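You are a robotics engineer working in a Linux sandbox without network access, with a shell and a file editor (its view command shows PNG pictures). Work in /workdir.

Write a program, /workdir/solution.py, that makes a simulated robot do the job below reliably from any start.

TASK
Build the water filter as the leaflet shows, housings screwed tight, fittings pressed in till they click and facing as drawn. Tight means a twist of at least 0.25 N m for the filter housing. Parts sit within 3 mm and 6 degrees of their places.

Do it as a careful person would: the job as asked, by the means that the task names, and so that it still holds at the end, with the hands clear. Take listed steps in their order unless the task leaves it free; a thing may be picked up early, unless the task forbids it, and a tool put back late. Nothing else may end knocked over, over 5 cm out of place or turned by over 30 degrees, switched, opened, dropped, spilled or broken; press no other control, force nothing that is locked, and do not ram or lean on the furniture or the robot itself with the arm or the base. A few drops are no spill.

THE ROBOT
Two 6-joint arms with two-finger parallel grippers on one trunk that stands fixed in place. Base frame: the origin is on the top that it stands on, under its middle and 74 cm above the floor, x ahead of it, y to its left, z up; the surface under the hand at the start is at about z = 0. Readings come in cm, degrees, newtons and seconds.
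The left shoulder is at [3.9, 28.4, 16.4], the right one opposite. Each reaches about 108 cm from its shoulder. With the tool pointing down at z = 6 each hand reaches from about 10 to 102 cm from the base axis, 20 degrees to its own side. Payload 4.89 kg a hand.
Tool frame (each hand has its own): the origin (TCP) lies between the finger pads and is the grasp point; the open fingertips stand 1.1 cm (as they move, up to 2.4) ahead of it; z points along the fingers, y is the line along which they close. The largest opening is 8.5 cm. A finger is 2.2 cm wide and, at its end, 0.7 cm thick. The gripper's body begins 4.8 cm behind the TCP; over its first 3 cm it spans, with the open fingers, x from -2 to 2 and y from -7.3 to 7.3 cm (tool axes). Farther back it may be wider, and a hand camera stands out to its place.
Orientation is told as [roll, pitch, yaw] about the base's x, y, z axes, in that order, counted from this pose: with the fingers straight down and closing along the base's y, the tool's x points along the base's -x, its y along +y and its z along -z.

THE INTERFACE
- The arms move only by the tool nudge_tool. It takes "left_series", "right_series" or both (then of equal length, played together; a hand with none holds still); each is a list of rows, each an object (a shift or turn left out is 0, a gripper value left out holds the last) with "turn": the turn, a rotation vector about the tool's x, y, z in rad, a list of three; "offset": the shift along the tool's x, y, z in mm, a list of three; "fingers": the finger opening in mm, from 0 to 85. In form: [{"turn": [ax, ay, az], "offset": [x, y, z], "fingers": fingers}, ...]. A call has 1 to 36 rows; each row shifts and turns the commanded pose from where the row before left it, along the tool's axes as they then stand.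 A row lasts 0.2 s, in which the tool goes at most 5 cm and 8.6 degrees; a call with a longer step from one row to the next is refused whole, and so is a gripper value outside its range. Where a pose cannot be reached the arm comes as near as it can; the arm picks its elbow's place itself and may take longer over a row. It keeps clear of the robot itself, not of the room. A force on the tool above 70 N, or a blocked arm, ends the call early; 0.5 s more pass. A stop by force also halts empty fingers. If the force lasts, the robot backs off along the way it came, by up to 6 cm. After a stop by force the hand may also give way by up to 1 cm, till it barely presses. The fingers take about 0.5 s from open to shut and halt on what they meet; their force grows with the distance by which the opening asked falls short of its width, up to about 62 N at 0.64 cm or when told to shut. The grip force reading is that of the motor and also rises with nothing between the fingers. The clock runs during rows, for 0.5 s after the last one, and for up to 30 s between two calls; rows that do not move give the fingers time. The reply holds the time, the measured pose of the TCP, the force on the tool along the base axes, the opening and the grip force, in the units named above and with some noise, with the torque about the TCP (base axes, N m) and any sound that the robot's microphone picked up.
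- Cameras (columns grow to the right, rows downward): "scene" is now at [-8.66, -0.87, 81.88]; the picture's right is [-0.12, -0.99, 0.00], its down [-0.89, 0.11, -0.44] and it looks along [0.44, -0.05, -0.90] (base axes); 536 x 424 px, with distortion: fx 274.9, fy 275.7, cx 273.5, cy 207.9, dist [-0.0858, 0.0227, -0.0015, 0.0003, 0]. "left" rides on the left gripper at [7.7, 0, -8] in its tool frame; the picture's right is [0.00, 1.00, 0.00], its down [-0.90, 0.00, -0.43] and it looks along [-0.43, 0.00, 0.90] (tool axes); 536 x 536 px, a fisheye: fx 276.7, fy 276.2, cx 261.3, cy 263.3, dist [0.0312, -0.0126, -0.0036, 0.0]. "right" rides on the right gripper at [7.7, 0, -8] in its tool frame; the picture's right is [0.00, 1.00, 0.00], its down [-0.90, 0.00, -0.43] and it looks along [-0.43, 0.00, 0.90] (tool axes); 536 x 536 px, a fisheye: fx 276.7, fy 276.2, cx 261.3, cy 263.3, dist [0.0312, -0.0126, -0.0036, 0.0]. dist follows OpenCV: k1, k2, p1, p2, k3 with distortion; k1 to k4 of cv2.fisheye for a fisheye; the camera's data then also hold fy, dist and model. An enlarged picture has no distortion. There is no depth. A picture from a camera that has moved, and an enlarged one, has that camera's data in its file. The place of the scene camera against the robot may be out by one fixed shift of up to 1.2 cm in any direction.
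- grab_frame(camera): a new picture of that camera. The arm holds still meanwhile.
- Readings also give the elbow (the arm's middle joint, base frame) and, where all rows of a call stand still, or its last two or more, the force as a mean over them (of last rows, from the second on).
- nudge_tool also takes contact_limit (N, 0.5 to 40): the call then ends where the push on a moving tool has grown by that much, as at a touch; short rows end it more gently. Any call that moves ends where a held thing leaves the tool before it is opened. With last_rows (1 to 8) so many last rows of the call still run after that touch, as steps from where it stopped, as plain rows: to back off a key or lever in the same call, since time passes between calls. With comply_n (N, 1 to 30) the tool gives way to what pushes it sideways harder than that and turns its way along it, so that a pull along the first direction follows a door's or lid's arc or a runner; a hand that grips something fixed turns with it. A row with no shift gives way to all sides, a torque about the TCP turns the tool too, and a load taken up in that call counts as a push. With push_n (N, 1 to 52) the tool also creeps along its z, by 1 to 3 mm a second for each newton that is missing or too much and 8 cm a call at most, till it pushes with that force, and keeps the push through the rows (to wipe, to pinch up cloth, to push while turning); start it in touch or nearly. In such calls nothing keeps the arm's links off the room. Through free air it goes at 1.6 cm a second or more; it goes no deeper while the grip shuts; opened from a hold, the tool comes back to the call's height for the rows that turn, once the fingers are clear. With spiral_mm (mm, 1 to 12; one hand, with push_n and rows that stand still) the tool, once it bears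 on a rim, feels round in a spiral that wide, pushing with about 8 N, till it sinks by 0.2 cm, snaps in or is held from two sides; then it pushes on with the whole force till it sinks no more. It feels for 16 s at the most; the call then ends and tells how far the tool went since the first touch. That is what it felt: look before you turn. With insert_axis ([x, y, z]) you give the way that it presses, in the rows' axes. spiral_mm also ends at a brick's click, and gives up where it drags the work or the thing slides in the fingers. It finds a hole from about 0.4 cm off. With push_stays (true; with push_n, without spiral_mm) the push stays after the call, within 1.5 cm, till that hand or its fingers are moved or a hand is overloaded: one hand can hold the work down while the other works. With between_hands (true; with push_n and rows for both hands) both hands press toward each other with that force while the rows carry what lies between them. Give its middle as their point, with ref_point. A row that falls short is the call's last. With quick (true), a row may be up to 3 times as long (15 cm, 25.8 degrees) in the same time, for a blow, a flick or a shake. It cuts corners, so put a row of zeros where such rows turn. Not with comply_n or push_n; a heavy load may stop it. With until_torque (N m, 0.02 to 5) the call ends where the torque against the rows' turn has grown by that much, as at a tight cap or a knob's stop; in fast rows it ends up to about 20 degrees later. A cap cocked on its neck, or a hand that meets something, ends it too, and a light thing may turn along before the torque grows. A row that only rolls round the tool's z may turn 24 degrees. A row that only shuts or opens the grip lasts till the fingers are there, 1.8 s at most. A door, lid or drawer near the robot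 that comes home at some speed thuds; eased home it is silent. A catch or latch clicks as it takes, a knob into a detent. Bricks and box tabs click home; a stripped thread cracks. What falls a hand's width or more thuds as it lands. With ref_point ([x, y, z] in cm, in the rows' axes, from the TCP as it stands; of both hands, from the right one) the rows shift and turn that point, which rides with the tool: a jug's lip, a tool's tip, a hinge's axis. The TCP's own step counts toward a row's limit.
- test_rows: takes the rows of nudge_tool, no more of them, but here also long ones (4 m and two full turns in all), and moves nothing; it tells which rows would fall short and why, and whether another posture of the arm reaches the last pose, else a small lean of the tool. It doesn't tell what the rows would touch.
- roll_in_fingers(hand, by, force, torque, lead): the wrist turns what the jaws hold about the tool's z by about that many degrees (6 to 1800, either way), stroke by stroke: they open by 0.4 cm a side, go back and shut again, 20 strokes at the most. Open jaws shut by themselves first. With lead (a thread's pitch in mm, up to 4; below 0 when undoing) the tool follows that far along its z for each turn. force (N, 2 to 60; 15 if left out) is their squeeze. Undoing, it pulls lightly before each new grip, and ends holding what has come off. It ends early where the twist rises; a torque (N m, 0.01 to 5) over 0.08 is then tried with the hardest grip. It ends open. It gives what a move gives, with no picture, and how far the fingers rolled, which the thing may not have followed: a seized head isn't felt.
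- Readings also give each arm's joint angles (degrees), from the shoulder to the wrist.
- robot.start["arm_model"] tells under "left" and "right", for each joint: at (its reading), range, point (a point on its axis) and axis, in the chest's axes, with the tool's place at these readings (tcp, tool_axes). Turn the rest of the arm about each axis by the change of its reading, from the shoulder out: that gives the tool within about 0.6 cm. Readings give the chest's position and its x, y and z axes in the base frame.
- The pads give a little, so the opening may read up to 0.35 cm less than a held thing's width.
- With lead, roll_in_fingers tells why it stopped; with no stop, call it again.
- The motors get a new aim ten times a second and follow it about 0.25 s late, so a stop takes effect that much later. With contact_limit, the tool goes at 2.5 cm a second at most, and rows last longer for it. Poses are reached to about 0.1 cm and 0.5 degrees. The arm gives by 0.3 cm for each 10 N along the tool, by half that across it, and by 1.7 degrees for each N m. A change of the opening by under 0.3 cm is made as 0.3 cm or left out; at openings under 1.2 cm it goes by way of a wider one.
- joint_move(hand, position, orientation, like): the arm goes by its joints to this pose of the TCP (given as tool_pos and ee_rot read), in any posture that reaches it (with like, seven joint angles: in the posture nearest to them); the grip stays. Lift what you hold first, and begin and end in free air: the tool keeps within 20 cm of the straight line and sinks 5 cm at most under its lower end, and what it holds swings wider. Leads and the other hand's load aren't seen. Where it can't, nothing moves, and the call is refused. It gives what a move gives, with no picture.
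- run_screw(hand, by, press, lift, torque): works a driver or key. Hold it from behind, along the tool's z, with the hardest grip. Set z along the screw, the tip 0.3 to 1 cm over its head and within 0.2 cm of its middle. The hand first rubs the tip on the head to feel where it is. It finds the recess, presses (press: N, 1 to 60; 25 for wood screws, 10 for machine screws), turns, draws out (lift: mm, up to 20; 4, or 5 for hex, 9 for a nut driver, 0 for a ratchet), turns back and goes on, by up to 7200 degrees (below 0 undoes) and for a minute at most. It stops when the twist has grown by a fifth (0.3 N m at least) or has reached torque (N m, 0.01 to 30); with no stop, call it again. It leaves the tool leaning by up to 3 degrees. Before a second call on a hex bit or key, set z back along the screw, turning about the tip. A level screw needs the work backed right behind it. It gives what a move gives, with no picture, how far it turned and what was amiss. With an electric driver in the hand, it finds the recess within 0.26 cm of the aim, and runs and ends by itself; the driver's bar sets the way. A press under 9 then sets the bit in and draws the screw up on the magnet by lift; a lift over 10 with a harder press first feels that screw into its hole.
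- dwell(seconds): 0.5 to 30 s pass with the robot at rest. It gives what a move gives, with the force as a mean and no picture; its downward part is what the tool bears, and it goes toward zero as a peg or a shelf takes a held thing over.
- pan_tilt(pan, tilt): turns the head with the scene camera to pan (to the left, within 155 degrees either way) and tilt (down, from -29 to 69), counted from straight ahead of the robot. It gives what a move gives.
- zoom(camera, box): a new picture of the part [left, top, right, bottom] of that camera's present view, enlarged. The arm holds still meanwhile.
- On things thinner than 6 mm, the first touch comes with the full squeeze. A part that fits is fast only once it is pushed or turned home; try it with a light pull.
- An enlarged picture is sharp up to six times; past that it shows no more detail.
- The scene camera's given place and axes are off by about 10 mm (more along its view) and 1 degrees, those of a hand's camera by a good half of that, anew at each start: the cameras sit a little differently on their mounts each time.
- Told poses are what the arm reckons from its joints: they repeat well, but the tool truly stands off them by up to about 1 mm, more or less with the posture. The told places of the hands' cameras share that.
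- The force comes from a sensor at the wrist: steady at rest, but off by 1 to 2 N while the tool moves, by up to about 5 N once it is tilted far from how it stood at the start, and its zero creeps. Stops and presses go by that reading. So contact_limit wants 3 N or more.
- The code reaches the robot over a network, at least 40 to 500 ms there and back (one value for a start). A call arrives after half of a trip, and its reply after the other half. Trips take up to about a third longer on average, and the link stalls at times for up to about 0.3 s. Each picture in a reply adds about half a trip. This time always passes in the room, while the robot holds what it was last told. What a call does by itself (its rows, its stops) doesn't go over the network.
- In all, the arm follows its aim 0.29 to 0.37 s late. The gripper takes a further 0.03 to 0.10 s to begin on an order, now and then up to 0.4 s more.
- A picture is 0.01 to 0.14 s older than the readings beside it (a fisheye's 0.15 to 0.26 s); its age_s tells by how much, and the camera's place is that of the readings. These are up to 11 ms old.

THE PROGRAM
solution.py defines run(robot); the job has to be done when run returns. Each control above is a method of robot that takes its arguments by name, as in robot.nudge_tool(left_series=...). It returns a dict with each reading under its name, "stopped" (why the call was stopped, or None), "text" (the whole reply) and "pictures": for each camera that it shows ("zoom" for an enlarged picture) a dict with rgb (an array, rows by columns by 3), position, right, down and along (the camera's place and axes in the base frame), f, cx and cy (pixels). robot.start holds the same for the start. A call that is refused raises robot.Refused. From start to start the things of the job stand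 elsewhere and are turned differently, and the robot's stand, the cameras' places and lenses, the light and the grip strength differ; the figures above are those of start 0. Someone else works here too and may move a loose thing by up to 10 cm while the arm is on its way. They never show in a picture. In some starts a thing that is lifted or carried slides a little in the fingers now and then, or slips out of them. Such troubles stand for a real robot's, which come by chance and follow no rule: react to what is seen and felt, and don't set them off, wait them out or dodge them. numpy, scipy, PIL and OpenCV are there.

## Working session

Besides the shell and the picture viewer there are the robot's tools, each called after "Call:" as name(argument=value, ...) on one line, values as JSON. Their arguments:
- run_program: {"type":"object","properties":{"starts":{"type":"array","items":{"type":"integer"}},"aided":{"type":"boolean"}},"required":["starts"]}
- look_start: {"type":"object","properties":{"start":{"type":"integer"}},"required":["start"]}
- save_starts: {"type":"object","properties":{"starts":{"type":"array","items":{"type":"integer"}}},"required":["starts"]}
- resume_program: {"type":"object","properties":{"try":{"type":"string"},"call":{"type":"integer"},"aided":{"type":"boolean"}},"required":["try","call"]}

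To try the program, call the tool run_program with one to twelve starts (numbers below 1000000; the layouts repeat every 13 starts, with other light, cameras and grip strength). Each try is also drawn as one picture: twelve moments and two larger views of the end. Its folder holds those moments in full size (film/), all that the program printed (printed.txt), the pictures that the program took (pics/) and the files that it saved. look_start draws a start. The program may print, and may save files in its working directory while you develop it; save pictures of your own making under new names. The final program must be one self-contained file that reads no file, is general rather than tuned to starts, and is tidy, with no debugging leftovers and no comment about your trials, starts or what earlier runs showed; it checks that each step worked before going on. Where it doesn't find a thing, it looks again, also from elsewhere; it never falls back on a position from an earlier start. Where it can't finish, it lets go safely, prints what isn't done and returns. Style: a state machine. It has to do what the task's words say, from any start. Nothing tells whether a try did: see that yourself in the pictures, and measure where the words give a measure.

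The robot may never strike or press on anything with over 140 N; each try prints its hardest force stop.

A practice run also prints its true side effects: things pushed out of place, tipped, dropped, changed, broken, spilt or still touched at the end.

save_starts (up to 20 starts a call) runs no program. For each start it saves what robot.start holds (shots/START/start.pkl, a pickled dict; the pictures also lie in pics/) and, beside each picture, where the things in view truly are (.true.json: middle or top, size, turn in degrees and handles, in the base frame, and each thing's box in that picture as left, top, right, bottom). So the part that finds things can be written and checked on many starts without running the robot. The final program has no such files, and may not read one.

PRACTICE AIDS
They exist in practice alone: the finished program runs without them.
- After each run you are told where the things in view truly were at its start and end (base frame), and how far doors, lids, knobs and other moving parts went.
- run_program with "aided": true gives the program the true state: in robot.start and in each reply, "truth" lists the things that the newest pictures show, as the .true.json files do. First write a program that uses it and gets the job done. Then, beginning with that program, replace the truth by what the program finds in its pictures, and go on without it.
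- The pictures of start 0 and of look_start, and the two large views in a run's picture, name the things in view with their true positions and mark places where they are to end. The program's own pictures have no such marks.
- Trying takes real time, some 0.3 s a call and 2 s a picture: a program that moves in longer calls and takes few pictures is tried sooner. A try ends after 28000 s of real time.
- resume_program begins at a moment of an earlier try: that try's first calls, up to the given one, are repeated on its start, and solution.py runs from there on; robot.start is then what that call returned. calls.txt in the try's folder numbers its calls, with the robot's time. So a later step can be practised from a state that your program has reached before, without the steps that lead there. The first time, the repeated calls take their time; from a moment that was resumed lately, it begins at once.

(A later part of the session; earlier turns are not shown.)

```bash
cd /workdir && cat src/70_builder.py
```

```text
# ---------------------------------------------------------------------------- the state machine

PATIENCE = 16
HOVER, HOOK_TILT = 0.45, 5
PRESS_GRASP = Grasp(pose(Z * (0.5 + fingertip(4.8)), DOWN), 4.8)
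SCREW_HEIGHT, FREE_TURNING, TIGHT = 13.3, 900, 0.45
LANDMARKS = {  # shape, paint, a rough pose, how far off it may stand, its yaws, tolerance, width of the picture
    'base': (BASE, 'any', flat_pose(32, 0, 0), (19, 25), range(0, 180, 4), 0.5, 66),
    'left': (BOARD, 'wood', flat_pose(38, 30, 0), (17, 20), range(-44, 46, 4), 0.6, 66),
    'right': (BOARD, 'wood', flat_pose(38, -30, 0), (17, 20), range(-44, 46, 4), 0.6, 66),
    'leaflet': (LEAFLET, 'any', pose((60, 0, 0), turn(Y, 30)), (17, 38), range(-30, 31, 3), 0.75, 90)}


class Builder:
    """Builds the filter. Each state is a method that does one step and returns the next state."""

    def __init__(self, robot):
        self.link, self.world = Link(robot), World()
        self.hands = left, right = [Hand(self.link, side, self.world) for side in ('left', 'right')]
        left.other, right.other = right, left
        self.hand, self.todo, self.attempts = left, assembly(), 0
        self.thing, self.move, self.frame = None, None, None
        self.places, self.second_chance = [], False

    def run(self):
        state = self.overview
        while state:
            try:
                state = state()
            except Trouble as trouble:
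                print(f'{self.seat.name}: {trouble}')
                state = self.recover

    # ---- helpers

    @property
    def seat(self):
        return self.todo[0]

    def count_attempt(self):
        """Counts one more attempt at the present seat, and tells whether that is one too many."""
        self.attempts += 1
        return self.attempts > PATIENCE

    def use(self, hand):
        hand.other.park()
        self.hand = hand
        return hand

    def use_nearest(self, point):
        return self.use(self.hands[int(point[1] < 0)])

    def seek_near(self, *points):
        """Starts a search that begins at the points and goes on over the whole table."""
        known = [T[:3, 3] + 3 * X for T in (*self.world.boards.values(), self.world.base)]
        everywhere = known + list(grid((22, -54), (48, 54), 26))
        if points:
            everywhere.sort(key=lambda place: np.linalg.norm(place - points[0]))
        self.places = [point * (1, 1, 0) for point in points] + everywhere
        return self.seek

    def lose(self, *things):
        self.world.things = [thing for thing in self.world.things if thing not in things]
        self.thing = None
        return self.seek_near(*(thing.centre for thing in things))

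    def review(self, views):
        """The loose things that should show in the views, but don't."""
        gone = []
        for thing in self.world.loose():
            others = self.world.bodies(thing)
            in_view = [view for view in views if agreement(*thing.body, [view], others)[1] > 0.65
                       and view.inside(view.project(carry(thing.T, thing.kind.shape.core()))).all()]
            if thing is not self.thing and len(in_view) > 1:
                seen = thing.kind.refine(thing.T, in_view, others)
                if seen.score > thing.score:
                    thing.T, thing.score = seen.T, seen.score
                elif seen.score < min(FOUND - 0.08, thing.score - 0.2):
                    gone.append(thing)
        return gone

    def follow_base(self, views):
        """Takes the base's pose from the views. Tells whether it is still about where it was."""
        others = [thing.body for thing in self.world.things]
        T = fit(BASE, self.world.base, views, [0.5, 0.25, 0.12, 0.06], (0.8, 0.8, 0, 0, 0, 3), others)
        found = agreement(BASE, T, views, others, reach=0.08)[0] > 0.45
        if found:
            self.world.move_base(T)
        return found

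    def find_base(self):
        """Finds the base anew after it has been moved."""
        views = self.hand.look(self.world.base[:3, 3], 46, 56, 2)
        self.world.move_base(spot(BASE, self.world.base, views, 13, range(-45, 46, 3), 0.4, count=8)[1])
        if not self.follow_base(views):
            raise Trouble('the base is not in sight')

    def plan(self):
        """The next move for the chosen part: by good grasps if possible, else by poor ones, else to tip it over."""
        move = Planner(self.hands, self.thing, [self.seat]).first_move(9)
        for goals in ([self.seat], topplings(self.world, self.thing)):
            move = move or Planner(self.hands, self.thing, goals, askew_grasps(self.world, self.thing)).first_move(10)
        if not move:
            raise Trouble('there is no way to take the part')
        return move

    def measure_grip(self, view):
        """Finds how the load sits in the fingers. It may have slid or turned between the pads."""
        hand, kind = self.hand, self.thing.kind
        if not hand.has_load():
            raise Trouble('the part has slipped out')
        skew = np.degrees(0.05 / kind.shape.size) + 3 * (self.move.grasp not in Grasp.all_of(kind))

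        def reading(grip):
            T = fit(kind.shape, hand.T @ grip, [view], [0.15, 0.08, 0.05, 0.03], (0.2, 0.08, 0.2, skew, 5, skew),
                    tint=kind.tint, axes=hand.T[:3, :3])
            return kind.likeness(T, [view], ()), inverse(hand.T) @ T

        score, grip = reading(hand.firm_grip)
        if score < 0.72:
            slid = max((reading(shifted(pivoted(hand.firm_grip, turn(Y, a), 1.5 * Z), (x, 0, z))) for a, x, z in
                        itertools.product((-12, 0, 12), (-0.5, 0, 0.5), (-0.3, 0.2, 0.8))), key=lambda pair: pair[0])
            if slid[0] > max(score + 0.1, FOUND):
                score, grip = slid
                hand.firm_grip = grip
        if score > 0.35:
            hand.grip, self.thing.T = grip, hand.T @ grip

    def check_grip(self):
        self.measure_grip(self.hand.picture(carry(self.hand.T @ self.hand.grip, self.thing.kind.shape.centre),
                                            2.2 * self.thing.kind.shape.size + 2))

    def tool_at(self, height):
        """The tool's pose that holds the load at that height over its target."""
        return raised(self.frame @ self.move.target, height) @ inverse(self.hand.grip)

    def height(self):
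        """How high the load is over its target."""
        return (self.hand.T @ self.hand.grip - self.frame @ self.move.target)[2, 3]

    def set_down(self):
        """Lowers the load onto a roomy place of the table, just as it is held, and lets it go."""
        hand = self.hand
        for place in roomy_places(self.world, hand.held):
            if hand.travel(shifted(hand.T, (place - carry(hand.T @ hand.grip, hand.held.kind.shape.centre)) * (1, 1, 0))):
                break
        hand.feel(raised(hand.aim, -hand.aim[2, 3]), 5)
        hand.held.T = hand.T @ hand.grip
        hand.let_go(LET_GO, 5)

    # ---- states: getting to know the table

    def overview(self):
        """Finds the base, the boards and the leaflet roughly, with the scene camera."""
        if self.attempts:
            self.link.call('pan_tilt', pan=(0, 12, -12)[self.attempts % 3], tilt=(55, 64)[self.attempts % 2])
        picture = self.link.call('grab_frame', camera='scene')['pictures']['scene']
        camera, robot, found = Camera('scene', picture), self.hands[0].pieces() + self.hands[1].pieces(), {}
        for name, (shape, paint, rough, span, yaws, tolerance, width) in LANDMARKS.items():
            part = camera.box_around(told_pose(picture), carry(rough, shape.centre), width)
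            view = View(camera, self.link.call('zoom', camera='scene', box=part)['pictures']['zoom'], robot)
            score, found[name] = spot(shape, rough, [view], np.array(span), yaws, tolerance, paint, 6)
            if score < 0.25:
                raise Trouble(f'the scene camera does not show the {name} {"board" if shape is BOARD else "clearly"}')
        self.world.base, self.world.leaflet, self.world.boards = found.pop('base'), found.pop('leaflet'), found
        return self.survey

    def survey(self):
        """Calibrates the hands' cameras on the base, and finds the parts."""
        world, zones = self.world, []
        world.set_room(UNSEEN)
        rough_base, rough_boards = world.base, dict(world.boards)
        for hand in self.hands:
            hand.fingers(5)
            hand.park()
        for hand in self.hands:
            middle = world.base[:3, 3] + 3 * Z
            views = self.use(hand).look(middle, 42, 40, 3, rolling=0.15)
            pads = hand.picture(carry(hand.T, 0.5 * Z), 10)
            pads.robot_pieces = []
            world.base, quality = calibrate(hand.camera, world.base, views, pads, pad_marks(hand.width), hand.T)
            if quality < 0.6:
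                raise Trouble(f'the {hand.side} camera could not be calibrated')
            board = pose(rough_boards[hand.side][:3, 3])
            zones += [(views, middle, 18), (hand.look(board[:3, 3] + (3, 0, 2), 46, 44, 3), board[:3, 3] + 3 * X, 21)]
            quality, world.boards[hand.side] = spot(BOARDS[hand.side], board, zones[-1][0], 12, range(-30, 31, 3), 0.45, count=8)
            if quality < 0.45:
                raise Trouble(f'the {hand.side} board does not show clearly')
        world.leaflet = shifted(world.leaflet, world.base[:3, 3] - rough_base[:3, 3])
        world.set_room()
        world.things = detect(world.missing(), world, [zones[0], zones[1], zones[3]])
        return self.seek_near()

    def seek(self):
        """Looks at one place after another for the parts whose place is not known."""
        world = self.world
        if not world.missing() or not self.places:
            return self.choose
        place = self.places.pop(0)
        try:
            views = self.use_nearest(place).look(place + 2 * Z, 44, 44, 3)
        except Trouble:
            return self.seek
        gone = self.review(views)
        world.things = [thing for thing in world.things if thing not in gone]
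        for any_way in (False, True):
            world.things += detect(world.missing(), world, [(views, place, 20)], any_way)
        return self.seek

    # ---- states: fetching a part

    def choose(self):
        """Picks the part that is easiest to bring to the next seat."""
        if not self.todo or self.count_attempt():
            return self.finish
        things, dearest = self.world.loose(self.seat.kind), np.inf
        if not things:
            return self.seek_near()
        self.thing = things[0]
        for thing in things if len(things) > 1 else ():
            move = Planner(self.hands, thing, [self.seat]).first_move(dearest)
            if move:
                self.thing, dearest = thing, move.cost
        return self.locate

    def locate(self):
        """Looks closely at the chosen part and at its neighbours."""
        thing, size = self.thing, self.thing.kind.shape.size
        views = self.use_nearest(thing.centre).look(thing.centre, max(25, 3.5 * size), 2 * size + 12, 2 + (tilt(thing.T) > 15),
                                                    subject=(*thing.body, self.world.bodies(thing)),
                                                    along=thing.T[:3, 2] * isinstance(thing.kind, Knob))
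        found = []
        for any_way in (False, True):
            if not any(seen.score > FOUND + 0.15 for seen in found):
                found += detect({thing.kind: 1}, self.world, [(views, thing.centre, 2)], any_way, thing)
        if not found:
            return self.lose(thing)
        seen = max(found, key=lambda seen: seen.score)
        thing.T, thing.score = seen.T, seen.score
        gone = self.review(views)
        return self.lose(*gone) if gone else self.pick

    def pick(self):
        """Takes the part and lifts it, unless it is in its seat and only wants another push."""
        thing, kind = self.thing, self.thing.kind
        move = self.move = self.plan()
        hand, grasp, others = self.use(move.hand), move.grasp, self.world.bodies(thing)
        thing.failed.append(move.source @ grasp.G)
        hand.fingers(move.opening)
        hand.go(backed(move.source @ grasp.G, grasp.approach))
        view = hand.picture(thing.centre, 2.2 * kind.shape.size + 3)
        source = fit(kind.shape, move.source, [view], [0.25, 0.12, 0.06, 0.03], (0.3, 0.3, 0.02, 0.5, 0.5, 2), others, kind.tint)
        if kind.likeness(source, [view], others) < 0.4 - 0.1 * (len(thing.failed) - 1):
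            raise Trouble('the part is no longer where it was')
        hand.settle(backed(source @ grasp.G, grasp.approach))
        if hand.feel(source @ grasp.G, 6) > 0.25:
            raise Trouble('the hand met something on its way to the part')
        hand.settle(source @ grasp.G)
        grip = inverse(hand.T) @ source
        hand.fingers(grasp.width - (0.55 if kind.shape is CARTRIDGE else 0.75))
        if not -0.35 < hand.width - grasp.width < 0.35:
            raise Trouble('the fingers did not shut on the part as planned')
        hand.held, hand.held_width = thing, hand.width
        hand.grip = hand.firm_grip = shifted(grip, -Y * (grip - inverse(grasp.G))[1, 3])
        if thing.seat:
            return self.push
        hand.straight(raised(hand.aim, LIFT), 1.0, rest=1)
        self.check_grip()
        thing.failed, thing.pressed, self.second_chance = [], False, True
        return self.bring

    def bring(self):
        """Carries the part to above its seat, or to above a place where it can be taken in a better way."""
        hand, thing, grasp, world = self.hand, self.thing, self.move.grasp, self.world
        as_held = Grasp(inverse(hand.grip), grasp.width, 0, grasp.approach)
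        move = Planner(self.hands, thing, [self.seat], in_hand=(hand, as_held)).first_move(10)
        if move:
            self.move.seat, self.move.target = move.seat, move.target
        seat, self.frame = self.move.seat, self.move.seat.frame(world)
        heights = [seat.shaft + 1.5]
        if seat is self.seat:
            top = max([BOSS_TOP] + [carry(other.T, other.kind.shape.skin()[:, :3])[:, 2].max() for other in world.things if other.seat])
            heights = np.linspace(max(top + 1.5 - seat.T[2, 3], heights[0]), heights[0], 3)
        if not any(hand.travel(self.tool_at(height), 12) for height in np.unique(heights)[::-1]):
            raise Trouble('there is no clear way to carry the part')
        self.check_grip()
        if seat is self.seat and not self.follow_base([hand.picture((self.frame @ seat.T)[:3, 3] * (1, 1, 0) + 4 * Z, 30)]):
            self.find_base()
            return self.finish if self.count_attempt() else self.bring
        return self.align

    # ---- states: putting a part in

    def align(self):
        """Brings the part just over the mouth of its seat, going by pictures that show both."""
        hand, seat, world = self.hand, self.move.seat, self.world
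        self.frame = seat.frame(world)
        hand.settle(self.tool_at(max(self.height(), seat.shaft + HOVER)))
        if hand.feel(self.tool_at(seat.mouth + HOVER), 6) > 0.3:
            raise Trouble('the part met something on its way down')
        mouth = (self.frame @ self.move.target)[:3, 3] + Z * seat.mouth
        below = [thing for thing in world.things if thing.seat and seat.fit == 'push' and np.linalg.norm(thing.centre - mouth) < 5]
        shape, T = below[0].body if below else (BASE if seat is self.seat else BOARDS.get(seat.support), self.frame)
        for _ in range(3 if shape else 0):
            view = hand.picture(mouth + Z, 15 if self.thing.kind.shape.size > 4 else 12)
            self.measure_grip(view)
            others = [thing.body for thing in world.things if thing not in below]
            seen = fit(shape, T, [view], [0.15, 0.08, 0.05, 0.03], (0.3, 0.3, 0.02 if below else 0.15, 0.3, 0.3, 1), others)
            self.frame, T = seen @ inverse(T) @ self.frame, seen
            off = np.linalg.norm((self.tool_at(seat.mouth + HOVER) - hand.T)[:3, 3])
            hand.settle(self.tool_at(seat.mouth + HOVER), hand.grip[:3, 3])
            if off < 0.2:
                break
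        return self.hook if seat.fit == 'hook' else self.insert

    def hook(self):
        """Hooks a gasket's far side over its boss, and draws the near side after it."""
        hand = self.hand
        centre = (self.frame @ self.move.target)[:3, 3]
        far = unit((centre - hand.T[:3, 3]) * (1, 1, 0))

        def tilted(height, shift):
            return shifted(pivoted(self.tool_at(height), turn(cross(Z, far), HOOK_TILT), centre + Z * height), shift * far)

        hand.settle(tilted(self.seat.mouth + HOVER, 0.1), hand.grip[:3, 3])
        hand.feel(tilted(self.seat.mouth - 0.7, 0.1), 4, 0.1)
        hand.straight(tilted(self.height() + 0.05, -0.08), rest=2)
        return self.release

    def insert(self):
        """Lowers the part into its seat, feeling round for the mouth if it bears on the rim."""
        hand, seat = self.hand, self.move.seat
        hand.feel(self.tool_at(seat.landing - (0.4 if seat.mouth else 1.0)), 20 if seat.fit == 'push' else 5, 0.2)
        if seat.mouth and seat.fit != 'screw' and self.height() > seat.mouth - 0.3 and hand.has_load():
            hand.play([hand.aim] * 2, push_n=20 if seat.fit in ('push', 'click') else 9, spiral_mm=4,
                      insert_axis=(-hand.T[2, :3]).tolist())
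        entered = self.height() < seat.mouth - 0.3
        return self.push if seat.fit == 'push' or (seat.fit == 'click' and entered) else self.release

    def push(self):
        """Pushes the part straight home: firmly, and then harder unless it has clicked."""
        for force in (25, 40):
            if self.hand.has_load() and not self.link.clicked:
                self.hand.feel(raised(self.hand.aim, -2.5), force, 0.2)
        return self.release

    def release(self):
        """Lets the part go where it is."""
        hand, thing = self.hand, self.thing
        thing.T = hand.T @ hand.grip
        thing.seat = thing.seat or (self.seat if self.move.seat is self.seat else None)
        hand.let_go(LET_GO, self.move.grasp.approach)
        return self.inspect if thing.seat else self.choose

    def inspect(self):
        """Looks at how the part sits in its seat, and decides what it still needs."""
        hand, thing, seat, kind = self.hand, self.thing, self.seat, self.thing.kind
        if seat.fit == 'click' and self.link.clicked:
            return self.accept
        if self.count_attempt():
            return self.finish
        home, width = self.world.base @ seat.T, 2 * kind.shape.size + 12
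        middle = carry(home, kind.shape.centre)
        views = hand.look(middle, max(25, 3.5 * kind.shape.size), width, 2, [hand.picture(middle, width)],
                          (kind.shape, home, self.world.bodies(thing)))
        if not self.follow_base(views):
            self.find_base()
            return self.inspect
        home, others = self.world.base @ seat.T, self.world.bodies(thing)

        def reading(height, slack, credit=0.0):
            T = fit(kind.shape, raised(home, height), views, [0.25, 0.12, 0.06, 0.04], slack, others, kind.tint)
            return kind.likeness(T, views, others) + credit, T

        found = [reading(height, (0.4, 0.4, 0.4, 8, 8, 6)) for height in np.linspace(0, seat.mouth, 4)]
        thing.score, thing.T = max(found + [reading(0, (0.02, 0.02, 0.005, 0.1, 0.1, 6), 0.06)], key=lambda pair: pair[0])
        *aside, height = thing.T[:3, 3] - home[:3, 3]
        centred = thing.score > FOUND - 0.1 and np.hypot(*aside) < 0.35
        entered = centred and height < seat.mouth - 0.3
        if centred and seat.fit == 'screw':
            return self.screw
        if entered and seat.fit != 'click' and (height < 0.55 if thing.pressed else height < 0.2 and tilt(thing.T) < 5):
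            return self.accept
        if centred and seat.fit == 'hook':
            return self.press
        if entered and not thing.pressed:
            thing.pressed = True
            return self.pick
        thing.seat = None
        return self.locate

    def press(self):
        """Pushes a gasket down its boss with two fingertips, one of them on its highest side."""
        slope = self.thing.T[:2, 2]
        stances = np.array(sorted(self.world.base @ self.seat.T @ SPINS, key=lambda T: -abs(T[:2, 1] @ slope)))
        for count, hand in itertools.product((6, len(stances)), (self.hand, self.hand.other)):
            best = station(hand, self.thing, stances[:count], PRESS_GRASP, 0, 0)[1]
            if best is not None:
                break
        else:
            raise Trouble('there is no way to press the gasket')
        self.use(hand).fingers(PRESS_GRASP.width)
        hand.go(raised(stances[best] @ PRESS_GRASP.G, 2.5))
        view = hand.picture(stances[best][:3, 3] + Z, 12)
        base = fit(BASE, self.world.base, [view], [0.15, 0.08, 0.05, 0.03], (0.3, 0.3, 0.1, 0.3, 0.3, 1), [self.thing.body])
        down = base @ inverse(self.world.base) @ stances[best] @ PRESS_GRASP.G
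        hand.settle(raised(down, 2.2))
        hand.feel(raised(down, -1.2), 35)
        self.thing.pressed = abs((hand.T - down)[2, 3]) < 0.25
        hand.straight(raised(down, 4), rest=1)
        return self.inspect

    def wrench(self):
        """The hand that can turn the housing furthest in one stroke, with the stroke's first and last wrist angle."""
        offers, top = [], pose(np.r_[self.thing.centre[:2], SCREW_HEIGHT], DOWN)
        bodies = self.world.bodies(self.thing) + self.world.room
        for hand in (self.hand, self.hand.other):
            def is_free(angle):
                T = hand.rolled(top, angle)
                return T is not None and hand.can_take([T, raised(T, 4)]) and crowding([T], 7.0, bodies)[0] < 1
            runs = [list(run) for free, run in itertools.groupby(np.arange(-165, 166, 15) * hand.roll_sense, is_free) if free]
            offers += [(len(run), hand, run[0], run[-1]) for run in runs if len(run) > 5]
        if not offers:
            raise Trouble('no hand can turn the housing')
        return max(offers, key=lambda offer: offer[0])[1:]

    def screw(self):
        """Turns the housing down, stroke by stroke, until it is tight."""
        hand, first, last = self.wrench()
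        thing, top = self.thing, pose(np.r_[self.thing.centre[:2], SCREW_HEIGHT], DOWN)
        self.use(hand).fingers(7.0)
        hand.go(raised(hand.rolled(top, first), 4))
        view = hand.picture(thing.centre + 2 * Z, 17)
        thing.T = fit(HOUSING, thing.T, [view], [0.2, 0.1, 0.05], (0.2, 0.2, 0.05, 0.5, 0.5, 0), self.world.bodies(thing))
        top = pose(np.r_[carry(thing.T, 8 * Z)[:2], SCREW_HEIGHT], DOWN)
        hand.settle(raised(hand.rolled(top, first), 4))
        if hand.feel(hand.rolled(top, first), 8) > 0.3:
            raise Trouble('the hand met something on its way to the housing')
        stroke, seated = abs(last - first), False
        for _ in range(int(2 + 2000 / stroke)):
            hand.fingers(4.6)
            if not 4.95 < hand.width < 5.7:
                raise Trouble('the fingers did not shut on the housing')
            if seated and self.tighten():
                hand.aim = hand.T
                hand.let_go(1.2, 5)
                return self.accept
            if not seated:
                quick = np.clip(FREE_TURNING - thing.turned, 0, stroke)
                seated = any(hand.spin(degrees, step, push_n=push, until_torque=0.15)
                             for degrees, step, push in ((quick, 22, 6), (stroke - quick, 3.5, 12)) if degrees > 1)
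            else:
                seated = False
            thing.turned += abs(hand.q[5] - first)
            hand.fingers(6.5)
            hand.aim = hand.T
            hand.straight(hand.rolled(top, hand.q[5]))
            hand.spin((first - hand.q[5]) * hand.roll_sense, 23)
        raise Trouble('the housing does not get tight')

    def tighten(self):
        """Turns on in small steps. Tells whether the twist has become tight; it is left standing then."""
        for _ in range(12):
            self.hand.play([self.hand.aim @ flat_pose(0, 0, 2.5)] * 3, push_n=15)
            if self.hand.reading('wrist_torque')[2] > TIGHT:
                return True
        return False

    def accept(self):
        """Notes that the part is home."""
        self.thing.seat, self.thing.T = self.seat, self.world.base @ self.seat.T
        self.todo.pop(0)
        self.thing, self.attempts, self.link.clicked = None, 0, False
        return self.choose

    # ---- states: when something went wrong, and the end

    def recover(self):
        """Frees the hand, and goes on from what is still known."""
        hand, thing = self.hand, self.thing
        if self.count_attempt():
            return self.finish
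        if not self.world.things:
            return self.overview
        hand.play([hand.aim] * 3)
        hand.aim = hand.T
        if hand.has_load() and (thing.seat or self.link.clicked):
            return self.release
        if hand.has_load():
            now, lifted = hand.tool_gaps([hand.aim, raised(hand.aim, LIFT)])
            if lifted > min(now, 0.5):
                hand.feel(raised(hand.aim, LIFT), 15)
            if self.second_chance:
                self.second_chance = False
                self.check_grip()
                return self.bring
            self.set_down()
            return self.choose
        slipped = hand.held
        if slipped:
            thing.T = hand.T @ hand.grip
            if np.linalg.norm((self.world.base @ self.seat.T - thing.T)[:2, 3]) < 1:
                thing.seat = self.seat
        hand.let_go(LET_GO, 4)
        if thing and thing.seat:
            return self.inspect
        return self.lose(thing) if slipped else self.choose

    def finish(self):
        """Leaves the hands empty and clear, and tells what is not done."""
        for hand in (self.hand, self.hand.other) if self.world.room else ():
            with contextlib.suppress(Trouble):
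                if hand.has_load():
                    self.set_down()
                hand.held = None
                hand.park()
        print('Not done: ' + ', '.join(seat.name for seat in self.todo) if self.todo else 'The filter is built.')
        return None


def run(robot):
    Builder(robot).run()
```

```bash
cd /workdir && cat src/30_vision.py src/35_finding.py
```

```text
# --------------------------------------------------------------------------------------- vision

EDGE_STRENGTH, UNKNOWN, TRIES_PER_PLACE = 0.06, np.uint8(30), 6
PAINTS = {  # from the logarithms of red / green, blue / green and green, against the camera's white
    'red': lambda r, b, g: (r - 0.38) / 0.15,
    'blue': lambda r, b, g: np.minimum(b - r - 0.3, b - 0.05) / 0.2,
    'green': lambda r, b, g: np.minimum(-r - 0.2, -b - 0.12) / 0.12,
    'black': lambda r, b, g: np.minimum((-g - 0.65) / 0.3, (0.3 - np.hypot(r - 0.03, b + 0.03)) / 0.1),
    'white': lambda r, b, g: np.minimum((g + 1.2) / 0.35, (0.33 - np.hypot(r - 0.03, b + 0.05)) / 0.1),
    'bluish': lambda r, b, g: (b - r - 0.02) / 0.15,
    'brass': lambda r, b, g: np.minimum(-b - 0.45, r + 0.05) / 0.15,
    'clear': lambda r, b, g: np.minimum((g + 1.2) / 0.3, np.minimum(b - r + 0.28, 0.55 - b + r) / 0.18),
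    'metal': lambda r, b, g: np.minimum(0.4 - np.abs(r), 0.3 - b) / 0.12,
    'wood': lambda r, b, g: (r - b - 0.2) / 0.15,
    'any': lambda r, b, g: np.ones_like(g),
}


class Camera:
    """What has been learnt about one camera: how it sits off its told place, and its white."""

    def __init__(self, name, lens):
        self.name, self.lens = name, lens
        self.fix = np.eye(4)
        self.white = np.maximum(np.percentile(lens['rgb'].reshape(-1, 3), 85, axis=0), 20.0)

    def box_around(self, told, point, width):
        """The part of the full picture that shows a ball of that width around the point."""
        lens = self.lens
        centre = carry(inverse(told @ self.fix), point)
        a = np.linspace(0, 2 * np.pi, 12, endpoint=False)[:, None]
        rim = centre + width / 2 * (np.cos(a) * across(centre) + np.sin(a) * cross(unit(centre), across(centre)))
        off = np.linalg.norm(rim[:, :2], axis=1)
        theta = np.minimum(np.arctan2(off, rim[:, 2]), 1.0)
        r = theta if lens['model'] == 'fisheye' else np.tan(theta)
        r = r * (1 + lens['dist'][0] * r ** 2 + lens['dist'][1] * r ** 4)
        pixels = unit(rim[:, :2]) * r[:, None] * (lens['f'], lens['fy']) + (lens['cx'], lens['cy'])
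        middle, half = (pixels.min(axis=0) + pixels.max(axis=0)) / 2, max(np.ptp(pixels, axis=0).max() / 2, 45)
        limit = np.array(lens['rgb'].shape[1::-1])
        half = np.minimum(half, limit / 2)
        middle = np.clip(middle, half, limit - half)
        return [int(v) for v in np.r_[middle - half, middle + half]]


def told_pose(picture):
    axes = np.array([picture['right'], picture['down'], picture['along']]).T
    return pose(picture['position'], Rotation.from_matrix(axes).as_matrix())


class View:
    """An enlarged picture, with the pieces of the robot (shape, pose) that may stand in it."""

    def __init__(self, camera, picture, robot_pieces=()):
        self.camera, self.robot_pieces = camera, list(robot_pieces)
        self.told, self.rgb = told_pose(picture), picture['rgb']
        self.f, self.middle = picture['f'], np.array([picture['cx'], picture['cy']])
        self.limit = np.array(self.rgb.shape[1::-1]) - 1
        self.tones = cv2.GaussianBlur(np.log(self.rgb.astype(np.float32) + 16), (0, 0), 0.9)
        self.cache = {}

    @property
    def T(self):
        return self.told @ self.camera.fix

    @property
    def eye(self):
        return self.T[:3, 3]

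    def project(self, points):
        local = carry(inverse(self.T), points)
        return local[..., :2] / np.maximum(local[..., 2:], 0.1) * self.f + self.middle

    def on_plane(self, pixels, height):
        """The points at that height which show at the pixels."""
        flat = (np.asarray(pixels, float) - self.middle) / self.f
        ray = np.concatenate([flat, np.ones(flat.shape[:-1] + (1,))], axis=-1) @ self.T[:3, :3].T
        return self.eye + ray * (height - self.eye[2]) / np.minimum(ray[..., 2:], -1e-3)

    def inside(self, pixels, border=3):
        return ((pixels > border) & (pixels < self.limit - border)).all(axis=-1)

    def hidden(self, points, others=()):
        """Which points lie behind the robot or behind one of the other bodies (shape, pose)."""
        behind = np.zeros(len(points), bool)
        for shape, T in list(others) + self.robot_pieces:
            back = inverse(T)
            behind |= shape.first_hit(carry(back, self.eye), carry(back, points), -0.05) < 0.999
        return behind

    def edge_planes(self, blur):
        """For each of eight directions, how near each pixel is to a clear edge that runs that way."""
        key = round(2 * blur) / 2
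        if key not in self.cache:
            gx, gy = (cv2.Sobel(self.tones, cv2.CV_32F, k, 1 - k) / 4 for k in (1, 0))
            xx, yy, xy = (np.sum(a * b, axis=2) for a, b in ((gx, gx), (gy, gy), (gx, gy)))
            way, strength = 0.5 * np.arctan2(2 * xy, xx - yy), np.sqrt(np.hypot(xx - yy, 2 * xy))
            pixels, step = self.pixels(), np.dstack([np.cos(way), np.sin(way)])
            ridge = (strength >= sample(strength, pixels + step)) & (strength >= sample(strength, pixels - step))
            clear = ridge * strength ** 2 / (strength ** 2 + (1.5 * EDGE_STRENGTH) ** 2)
            planes, skip = [], 1 + int(key / 4)
            for k in range(8):
                plane = (clear * np.exp(-(np.sin(way - k * np.pi / 8) / 0.4) ** 4)).astype(np.float32)
                plane = cv2.dilate(plane, np.ones((skip, skip)))[skip // 2::skip, skip // 2::skip]
                for axis in (0, 1):
                    plane = np.max([np.roll(plane, d, axis) * np.float32(np.exp(-0.5 * (d * skip / key) ** 2))
                                    for d in range(-int(2 * key / skip), int(2 * key / skip) + 1)], axis=0)
                planes.append(self.masked(cv2.resize(plane, clear.shape[::-1])))
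            self.cache[key] = np.array(planes)
        return self.cache[key]

    def paint_plane(self, paint):
        """How well each pixel fits a paint."""
        if paint not in self.cache:
            red, green, blue = np.moveaxis(self.tones - np.log(self.camera.white + 16), 2, 0)
            fits = np.clip(PAINTS[paint](red - green, blue - green, green), 0, 1)
            self.cache[paint] = self.masked(fits.astype(np.float32))
        return self.cache[paint]

    def pixels(self):
        return np.dstack(np.meshgrid(*(np.arange(n + 1, dtype=np.float32) for n in self.limit)))

    def masked(self, plane):
        """The plane in per cent, with a frame round it; the frame and whatever the robot covers tell nothing."""
        if 'robot' not in self.cache:
            coarse = self.pixels()[4::8, 4::8]
            covered = self.hidden(self.on_plane(coarse, 0).reshape(-1, 3)).reshape(coarse.shape[:2])
            self.cache['robot'] = cv2.resize(np.uint8(covered), plane.shape[::-1]) > 0
        return np.pad(np.where(self.cache['robot'], UNKNOWN, np.uint8(100 * plane + 0.5)), 1, constant_values=UNKNOWN)

    def indices(self, places, offsets):
        """Where each offset from each place shows, as indices into a framed plane."""
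        places = carry(inverse(self.T), places).astype(np.float32)[:, None]
        offsets = (offsets @ self.T[:3, :3]).astype(np.float32)
        scale = np.float32(self.f) / np.maximum(places[..., 2] + offsets[:, 2], np.float32(1))
        column, row = (np.clip((places[..., k] + offsets[:, k]) * scale + np.float32(self.middle[k] + 1.5),
                               0, int(self.limit[k]) + 2).astype(np.int32) for k in (0, 1))
        return row * int(self.limit[0] + 3) + column


def sample(image, pixels):
    pixels = np.asarray(pixels, np.float32)
    return cv2.remap(image, pixels[..., 0], pixels[..., 1], cv2.INTER_LINEAR, borderMode=cv2.BORDER_REPLICATE)


class Outline:
    """The lines of a shape that show in a view, as points in the shape's frame.

    side is 1 or -1 where a line parts the shape from what lies behind it (the sign tells on which
    side the shape is), and 0 on inner lines."""

    def __init__(self, view, shape, T, others=()):
        self.view = view
        eye = carry(inverse(T), view.eye)
        points, along = shape.contour(eye)
        normal = cross(along, unit(points - eye))
        keep = (np.linalg.norm(normal, axis=1) > 0.15) & view.inside(view.project(carry(T, points)))
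        keep[keep] = shape.opaque.first_hit(eye, points[keep], 0.025) > 1
        self.expected = max(keep.sum(), 1)
        keep[keep] = ~view.hidden(carry(T, points[keep]), others)
        self.points, self.along = points[keep], along[keep]
        nudge = 0.16 * unit(normal[keep])
        self.side = (np.isfinite(shape.first_hit(eye, self.points - nudge)).astype(int)
                     - np.isfinite(shape.first_hit(eye, self.points + nudge)))

    def match(self, T, reach, tint=None):
        """Looks across each line for the nearest clear edge, about `reach` far.

        With a tint (weights of red, green and blue), an outer line only takes an edge at which the
        tint is higher on the shape's side. Returns the points, the directions in which they have
        to move, how far, and how clear the edge was."""
        view, points = self.view, carry(T, self.points)
        if not len(points):
            return points, points, np.zeros(0), np.zeros(0)
        normal = unit(cross(self.along @ T[:3, :3].T, points - view.eye))
        pixels = view.project(points)
        forward = unit(view.project(points + 0.01 * self.along @ T[:3, :3].T) - pixels)
        stride = (view.project(points + 0.01 * normal) - pixels) / 0.01
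        sideways = forward[:, ::-1] * (1, -1)
        scale = (stride * sideways).sum(axis=1)
        sideways, scale = sideways * np.sign(scale)[:, None], np.abs(scale)
        spread = np.maximum(reach * scale, 1.2)[:, None]
        half = int(min(2.5 * spread.max(), 70)) + 3
        steps = np.arange(-half, half + 1.0)
        line = pixels[:, None] + sideways[:, None] * steps[:, None]
        tones = sum(sample(view.tones, line + shift * forward[:, None]) for shift in (-1.7, 0, 1.7)) / 3
        rise = tones[:, 2:] - tones[:, :-2]
        strength = np.linalg.norm(rise, axis=2)
        peak = (strength[:, 1:-1] >= strength[:, 2:]) & (strength[:, 1:-1] > strength[:, :-2])
        clear = peak * strength[:, 1:-1] ** 2 / (strength[:, 1:-1] ** 2 + EDGE_STRENGTH ** 2)
        if tint is not None:
            agrees = -self.side[:, None] * (rise[:, 1:-1] @ unit(tint)) / (strength[:, 1:-1] + 1e-6)
            clear = clear * np.where(self.side[:, None] == 0, 1, np.clip(0.4 + 2.5 * agrees, 0.1, 1))
        rows = np.arange(len(points))
        best = (clear * np.exp(-0.5 * (steps[2:-2] / spread) ** 2)).argmax(axis=1)
        before, here, after = (strength[rows, best + k] for k in range(3))
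        offset = steps[2:-2][best] + np.clip((after - before) / np.maximum(4 * here - 2 * (before + after), 1e-6), -1, 1)
        weight = clear[rows, best] * np.exp(-0.5 * (offset / (1.5 * spread[:, 0])) ** 2)
        return points, normal, offset / scale, weight


def robust_solve(lever, miss, weight, reach, stiffness, drift):
    """The step that best moves edge points by `miss`, against springs that hold the unknowns at home."""
    step = np.zeros(lever.shape[1])
    for width in (2.0, 1.0, 0.6):
        w = weight / (1 + ((miss - lever @ step) / (width * reach)) ** 2) / max(reach, 0.08) ** 2
        step = np.linalg.solve(lever.T @ (w[:, None] * lever) + np.diag(stiffness),
                               lever.T @ (w * miss) - stiffness * drift)
    return step


def fit(shape, T, views, reaches, slack, others=(), tint=None, axes=None):
    """Moves a shape until its lines lie on the edges of the views.

    slack tells how far it may be off: three shifts and three turns, along the given axes."""
    axes = np.eye(3) if axes is None else axes
    stiffness = 4 / (np.array(slack, float) * np.repeat([1, np.pi / 180], 3) + 1e-6) ** 2
    drift = np.zeros(6)
    for reach in reaches:
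        outlines = [Outline(view, shape, T, others) for view in views]
        for _ in range(2):
            points, normal, miss, weight = map(np.concatenate, zip(*(o.match(T, reach, tint) for o in outlines)))
            centre = carry(T, shape.centre)
            lever = np.c_[normal @ axes, cross(points - centre, normal) @ axes]
            step = robust_solve(lever, miss, weight, reach, stiffness, drift)
            drift += step
            T = twisted(T, np.r_[axes @ step[:3], axes @ step[3:]], centre)
    return T


def agreement(shape, T, views, others=(), tint=None, reach=0.05):
    """The share of a shape's visible lines that lie on edges, and the share that is visible."""
    outlines = [Outline(view, shape, T, others) for view in views]
    weight = np.concatenate([o.match(T, reach, tint)[3] for o in outlines])
    worth = np.concatenate([np.where(o.side == 0, 0.5, 1) for o in outlines])
    return weight @ worth / (worth.sum() + 5), len(weight) / sum(o.expected for o in outlines)


def painted(shape, T, views, paint, others=(), points=None):
    """The share of a shape's visible bulk, or of the given points on its outside, that has the paint."""
    found = []
    for view in views:
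        seen = carry(T, shape.core() if points is None else points[shape.first_hit(carry(inverse(T), view.eye), points, 0.05) > 1])
        seen = seen[view.inside(view.project(seen)) & ~view.hidden(seen, others)]
        found.append(view.paint_plane(paint).ravel()[view.indices(seen, np.zeros((1, 3)))].ravel())
    found = np.concatenate(found)
    return (found.sum() / 100 + 0.8) / (len(found) + 2)


def search(shape, paint, attitudes, places, views, tolerance, count):
    """The poses, among all attitudes at all places, at which the views look most like the shape."""
    edges, paints = np.zeros((2, len(attitudes), len(places)), np.float32)
    side = 0.4 * np.linalg.norm(views[0].eye - places.mean(axis=0))
    block = np.unique((places[:, :2] - places[:, :2].min(axis=0)) // side, axis=0, return_inverse=True)[1].ravel()
    for view in views:
        planes = view.edge_planes(max(tolerance * view.f / np.linalg.norm(view.eye - places.mean(axis=0)), 1.5))
        for chosen in (np.flatnonzero(block == k) for k in range(block.max() + 1)):
            middle = places[chosen].mean(axis=0)
            for k, A in enumerate(attitudes):
                eye = carry(inverse(A), view.eye - middle)
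                points, along = shape.contour(eye)
                some = np.unique(np.linspace(0, len(points) - 1, 110).astype(int))
                some = some[shape.opaque.first_hit(eye, points[some], 0.025) > 1]
                points, along = carry(A, points[some]), along[some] @ A[:3, :3].T
                run = view.project(middle + points + 0.1 * along) - view.project(middle + points)
                way = np.round(np.arctan2(run[:, 0], -run[:, 1]) * 8 / np.pi).astype(np.int32) % 8
                edges[k, chosen] += planes.ravel()[view.indices(places[chosen], points) + way * planes[0].size].mean(axis=1)
                if paint != 'any':
                    paints[k, chosen] += view.paint_plane(paint).ravel()[
< truncated lines 269-288 >
...3):
    """Finds a flat-lying shape within `span` of T. Returns its agreement and its pose."""
    attitudes = [pose(R=turn(Z, yaw) @ T[:3, :3]) for yaw in yaws]
    places = grid(T[:2, 3] - span, T[:2, 3] + span, 1.2 * tolerance, T[2, 3])
    slack = (2 * tolerance, 2 * tolerance, 0.01, 0.01, 0.01, 3)
    found = [fit(shape, T, views, tolerance * np.array([1, 0.5, 0.25]), slack)
             for T in search(shape, paint, attitudes, places, views, tolerance, count)]
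    return max(((agreement(shape, T, views, reach=tolerance / 4)[0] * painted(shape, T, views, paint), T) for T in found),
               key=lambda pair: pair[0])


def facing(base, view):
    """The base's pose or that pose turned end for end, whichever has the black dot where it shows."""
    dots = carry(base, [(dx, side * 3.7 + dy, SLAB_TOP) for side in (-1, 1) for dx in (-0.2, 0.2) for dy in (-0.2, 0.2)])
    front, back = sample(view.tones, view.project(dots)[None]).reshape(2, -1).mean(axis=1)
    return base if front < back else base @ flat_pose(0, 0, 180)


def adjust(camera, base, sights, reaches, anchors=None):
    """Moves the camera on its mount, and the base on the table, until the sights agree with the pictures.

    A sight is (view, shape, pose), with no pose for the base. With anchors (for each sight, where the
    shape stands before the camera), these take the place of the pictures."""
    stiffness, drift = 4 / np.r_[4, 4, 0.2, [1.0] * 3, [0.02] * 3] ** 2, np.zeros(9)
    for reach in np.repeat(reaches, 2):
        levers, misses, weights = [], [], []
        for k, (view, shape, known) in enumerate(sights):
            T = base if known is None else known
            outline = Outline(view, shape, T)
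            points, normal, miss, weight = outline.match(T, reach)
            if anchors:
                miss, weight = ((carry(view.T @ anchors[k], outline.points) - points) * normal).sum(axis=1), weight * 0 + 1
            on_base = np.c_[normal[:, :2], cross(points - base[:3, 3], normal)[:, 2]] * (known is None)
            levers.append(np.c_[on_base, -normal @ view.T[:3, :3], -cross(points - view.eye, normal) @ view.T[:3, :3]])
            misses.append(miss)
            weights.append(weight)
        step = robust_solve(np.vstack(levers), np.concatenate(misses), np.concatenate(weights), reach, stiffness, drift)
        drift += step
        base = twisted(base, np.r_[step[:2], 0, 0, 0, step[2]], base[:3, 3])
        camera.fix = camera.fix @ twisted(np.eye(4), step[3:], np.zeros(3))
    return base


def calibrate(camera, base, views, pad_view, pads, tool):
    """Finds how a hand's camera sits on its mount, from views of the base and of the finger pads.

    Returns the base's pose, and how well the worse of the two then agrees with the pictures."""
    camera.fix = np.eye(4)
    base = facing(spot(BASE, base, views[:1], 4, range(-8, 9, 2), 0.3)[1], views[0])
    seen = [spot(BASE, base, [view], 3, range(-4, 5, 2), 0.3)[1] for view in views]
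    anchors = [inverse(view.T) @ fit(BASE, T, [view], [0.15, 0.1], (1, 1, 1, 1, 1, 2)) for view, T in zip(views, seen)]
    sights = [(view, BASE, None) for view in views]
    base = adjust(camera, adjust(camera, seen[0], sights, [1, 0.3], anchors), sights, [0.15, 0.08])
    places = carry(tool, grid((-1, -1), (1, 1), 0.04))
    seen = [fit(pads, T, [pad_view], [0.05, 0.03], (0.2, 0.2, 0.5, 0.1, 0.1, 0.5), axes=tool[:3, :3])
            for T in search(pads, 'any', [pose(R=tool[:3, :3])], places, [pad_view], 0.04, 6)]
    seen = [base] * len(views) + [max(seen, key=lambda T: agreement(pads, T, [pad_view], reach=0.02)[0])]
    sights.append((pad_view, pads, tool))
    base = adjust(camera, base, sights, [0.2], [inverse(view.T) @ T for (view, _, _), T in zip(sights, seen)])
    base = adjust(camera, base, sights, [0.08, 0.05, 0.04])
    top = carry(base, [(x, y, SLAB_TOP) for x in (-11.7, -4.25, 4.25, 11.7) for y in (-3.5, 0, 3.5)])
    camera.white = np.percentile(np.vstack([sample(view.rgb, view.project(top)[None])[0] for view in views]), 60, axis=0)
    return base, min(agreement(BASE, base, views)[0], agreement(pads, tool, [pad_view], reach=0.02)[0])


# --------------------------------------------------------------------------- finding the parts

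FOUND = 0.5
SPINS = np.array([flat_pose(0, 0, yaw) for yaw in range(0, 360, 15)])


class Kind:
    """A sort of part.

    rests are the ways (tilt, spin about its own axis) in which it tends to lie, marks are (paint,
    points) on its outside, and lookalikes are moves in its own frame that hardly change its outline."""

    def __init__(self, name, shape, paint, count, rests, tint=None, marks=(), lookalikes=(),
                 is_round=True, reversible=False):
        self.name, self.shape, self.paint, self.count, self.tint = name, shape, paint, count, tint
        self.rests, self.marks, self.lookalikes = rests, marks, lookalikes
        self.is_round, self.reversible = is_round, reversible
        self.tolerance = float(np.clip(0.08 * shape.size, 0.2, 0.35))

    def resting(self, R):
        """The part turned by R, with its middle over the origin and its lowest point at height 0."""
        return pose(-np.r_[(R @ self.shape.centre)[:2], (self.shape.skin()[:, :3] @ R[2]).min()], R)

    def attitudes(self, any_way=False):
        """The attitudes that are worth a try in a search."""
        step = np.clip(np.degrees(3 * self.tolerance / self.shape.size), 10, 30) * (1.3 if any_way else 1)
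        rests, found = self.rests, []
        if any_way:
            leans = np.linspace(0, 180, 1 + 2 * int(np.ceil(90 / step)))
            rests = [(lean, spin) for lean in leans[leans <= (90 if self.reversible else 180)]
                     for spin in ([0] if self.is_round or lean % 180 == 0 else np.arange(0, 360, 45))]
        for lean, spin in rests:
            span = 180 if self.reversible and lean == 90 else 360
            count = max(1, round(span / step * (np.sin(np.radians(lean)) if self.is_round else 1)))
            found += [self.resting(turn(Z, yaw) @ turn(Y, lean) @ turn(Z, spin))
                      for yaw in np.linspace(0, span, count, endpoint=False)]
        return found

    def stances(self, T):
        """All poses that put the part just where T puts it."""
        if not self.is_round:
            return T[None]
        if tilt(T) > 1:
            T = T @ flat_pose(0, 0, angle_about(T[:3, 2], T[:3, 1], cross(Z, T[:3, 2])))
        ends = [T, T @ end_for_end(self.shape.centre)] if self.reversible and tilt(T) > 45 else [T]
        return np.concatenate([end @ SPINS for end in ends])

    def likeness(self, T, views, others):
        """How well the part at T fits the views: about 0.75 where it is, under 0.45 where it isn't."""
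        on_edges, visible = agreement(self.shape, T, views, others, self.tint)
        score = on_edges * min(1, 0.35 + painted(self.shape, T, views, self.paint, others)) * min(1, 0.6 + visible)
        for paint, points in self.marks:
            score *= min(1, 0.7 + 0.5 * painted(self.shape, T, views, paint, others, points))
        return score

    def score(self, T, views, others):
        """The likeness of a loose part, which cannot lie within the others."""
        return self.likeness(T, views, others) * (1 - clash((self.shape, T), others)) ** 2

    def refine(self, T, views, others):
        """The part that the views show near T."""
        slack = [2 * self.tolerance] * 3 + [np.degrees(2 * self.tolerance / self.shape.size)] * 3
        T = fit(self.shape, T, views, [self.tolerance, self.tolerance / 2, 0.1, 0.06, 0.04], slack, others, self.tint)
        return Thing(self, T, self.score(T, views, others))

    def best_reading(self, thing, views, others):
        """The thing, or the lookalike of it that fits better, set straight if it stands."""
        rivals = sorted((thing.T @ move for move in self.lookalikes), key=lambda T: -self.score(T, views, others))
        thing = max([thing] + [self.refine(T, views, others) for T in rivals[:3]], key=lambda t: t.score)
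        T = thing.T @ end_for_end(self.shape.centre) if self.reversible and tilt(thing.T) > 90 else thing.T
        if tilt(T) < 2 + 4 / self.shape.size:
            T = pivoted(T, swing(T[:3, 2], Z), carry(T, self.shape.centre))
            level = min((0, BOARD_TOP, RAIL_TOP, SLAB_TOP), key=lambda z: abs(z - T[2, 3]))
            if abs(level - T[2, 3]) < (0.35 if self.reversible else 0.1):
                T = raised(T, level - T[2, 3])
            T = fit(self.shape, T, views, [0.1, 0.05], (0.3, 0.3, 0, 0, 0, 3), others, self.tint)
        return Thing(self, T, thing.score)


class Knob(Kind):
    """A part whose ends look alike, but for the dark hole in its foot."""

    def likeness(self, T, views, others):
        score = super().likeness(T, views, others)
        for view, is_foot in itertools.product(views, (True, False)):
            face = self.shape.centre * (0 if is_foot else 2)
            middle, rim = (carry(T, ring(face, Z, radius)) for radius in (0.2, 0.8))
            facing = unit(view.eye - carry(T, face)) @ T[:3, 2] * (-1 if is_foot else 1)
            if facing > 0.38 and not view.hidden(rim, others).any():
                middle, rim = (sample(view.tones, view.project(points)[None]).mean(axis=2) for points in (middle, rim))
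                hole = np.clip((np.abs(middle - np.median(rim)).mean() - 0.12) / 0.2, 0, 1)
                score *= 1 - 0.2 * abs(is_foot - hole)
        return score


class Thing:
    """One part, with the tool poses that failed on it. In the filter it has a seat, and may have been pressed or turned."""

    def __init__(self, kind, T, score):
        self.kind, self.T, self.score = kind, T, score
        self.failed, self.seat, self.pressed, self.turned = [], None, False, 0.0

    @property
    def centre(self):
        return carry(self.T, self.kind.shape.centre)

    @property
    def body(self):
        return self.kind.shape, self.T


def end_for_end(point, axis=Y, degrees=180):
    return pivoted(np.eye(4), turn(axis, degrees), np.array(point, float))


RED, BLUE, GREEN, DARK = (1, -0.8, -0.3), (-1, -0.3, 0.8), (-1, 0.4, -0.1), (-1, -1, -1)
STANDING, LYING, UPSIDE_DOWN, DIAL = (0, 0), (90, 0), (180, 0), np.array([0, 0, 4.2])
KINDS = {kind.name: kind for kind in (
    Kind('gasket', GASKET, 'red', 3, [STANDING], RED, reversible=True),
    Kind('white cartridge', CARTRIDGE, 'white', 1, [STANDING, LYING], reversible=True),
    Kind('black cartridge', CARTRIDGE, 'black', 1, [STANDING, LYING], DARK, reversible=True),
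    Kind('green cartridge', CARTRIDGE, 'green', 1, [STANDING, LYING], GREEN, reversible=True),
    Kind('plug', PLUG, 'blue', 3, [(lean, 0) for lean in (0, 20, 42, 65, 95, 122, 150, 180)], BLUE,
         lookalikes=[end_for_end((0, 0, 0.95), axis) for axis in (X, Y)]),
    Kind('housing', HOUSING, 'clear', 3, [STANDING, UPSIDE_DOWN, (80, 0), LYING, (100, 0)],
         lookalikes=[end_for_end(HOUSING.centre)]),
    Kind('gauge', GAUGE, 'any', 1, [STANDING, LYING, (90, 180)], is_round=False,
         marks=[('brass', ring(1.8 * Z, Z, 0.67)), ('white', ring(DIAL + 0.86 * X, X, 1.0))],
         lookalikes=[end_for_end(DIAL, X, a) @ flat_pose(0, 0, b) for a in range(0, 360, 15) for b in (0, 180)]),
    Kind('elbow', ELBOW, 'white', 1, [STANDING, (90, 90), (90, -90)], is_round=False,
         marks=[('bluish', ring((2.96, 0, 3.03), X, 0.61))], lookalikes=[end_for_end((0, 0, 3.03), X - Z)]),
    Knob('knob', KNOB, 'blue', 1, [(lean, 0) for lean in range(0, 181, 30)], BLUE, lookalikes=[end_for_end(KNOB.centre)]),
    Kind('collar', COLLAR, 'metal', 1, [STANDING], reversible=True),
    Kind('spout', SPOUT, 'any', 1, [STANDING, (90, 90), (90, -90)], is_round=False))}


def clash(body, bodies):
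    """The share of a body that lies in the table or in other bodies. A loose part counts as solid throughout."""
    shape, T = body
    points = carry(T, np.vstack([shape.skin()[:, :3], shape.core()]))
    depth = -points[:, 2]
    for other, place in bodies:
        depth = np.maximum(depth, -other.distance(carry(inverse(place), points), not len(other.boxes)))
    return np.clip((depth - 0.12) / 0.12, 0, 1).mean()


def resting_places(kind, world, views, centre, span):
    """Points near the centre, on the table, the boards and the base, over which the views show the part's paint."""
    shape, table = kind.shape, grid(centre[:2] - span, centre[:2] + span, 1.2 * kind.tolerance)
    on_board = (BOARD_TOP, RAIL_TOP) if shape.extent[2] < 0.6 else (BOARD_TOP + 0.1,)
    bare, places = np.ones(len(table), bool), []
    for T, half, heights in [(T, (12, 12), on_board) for T in world.boards.values()] + [(world.base, (17, 4.8), [SLAB_TOP])]:
        outside = (np.abs(carry(inverse(T), table)[:, :2]) - half).max(axis=1)
        bare &= outside > -0.4 * shape.size
        places += [table[outside < 0.5] + Z * height for height in heights]
    places = np.vstack(places + [table[bare]])
    radius = shape.bore.min() + 0.2 if shape.bore.min() > 1 else 0.4 * shape.extent.min()
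    heights = np.unique(np.round([carry(A, shape.centre)[2] for A in kind.attitudes()]))
    offsets = np.vstack([ring(z * Z, Z, radius)[::2] for z in heights])
    seen = sum(view.inside(view.project(places)).astype(int) for view in views)
    paint = sum(view.paint_plane(kind.paint).ravel()[view.indices(places, offsets)].max(axis=1) > 60 for view in views)
    return places[(seen >= 2) & (paint >= 2)]


def detect(wanted, world, zones, any_way=False, instead_of=None):
    """Looks for the wanted parts {kind: how many} in the zones (views, centre, span), and returns those found.

    instead_of is a known thing that is being looked for anew."""
    known, offers, found = world.bodies(instead_of) + world.room, [], []
    for (views, centre, span), (kind, count) in itertools.product(zones, wanted.items()):
        places = resting_places(kind, world, views, centre, span)
        seeds = [instead_of.T] if instead_of else []
        if len(places):
            seeds += search(kind.shape, kind.paint, kind.attitudes(any_way), places, views, kind.tolerance, 6 + 6 * count)
        offers += [(kind.refine(T, views, known), views) for T in seeds if clash((kind.shape, T), known) < 0.5]
    while offers:
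        best, views = max(offers, key=lambda offer: offer[0].score)
        thing = best.kind.best_reading(best, views, known)
        if thing.score < FOUND:
            break
        found.append(thing)
        known.append(thing.body)
        offers = [(other, views) for other, views in offers if other is not best and other.score > FOUND - 0.15
                  and sum(t.kind is other.kind for t in found) < wanted[other.kind]
                  and np.linalg.norm(other.centre - thing.centre) > 1.5]
        for other, views in offers:
            if np.linalg.norm(other.centre - thing.centre) < 15:
                other.score = other.kind.score(other.T, views, known)
    return found
```

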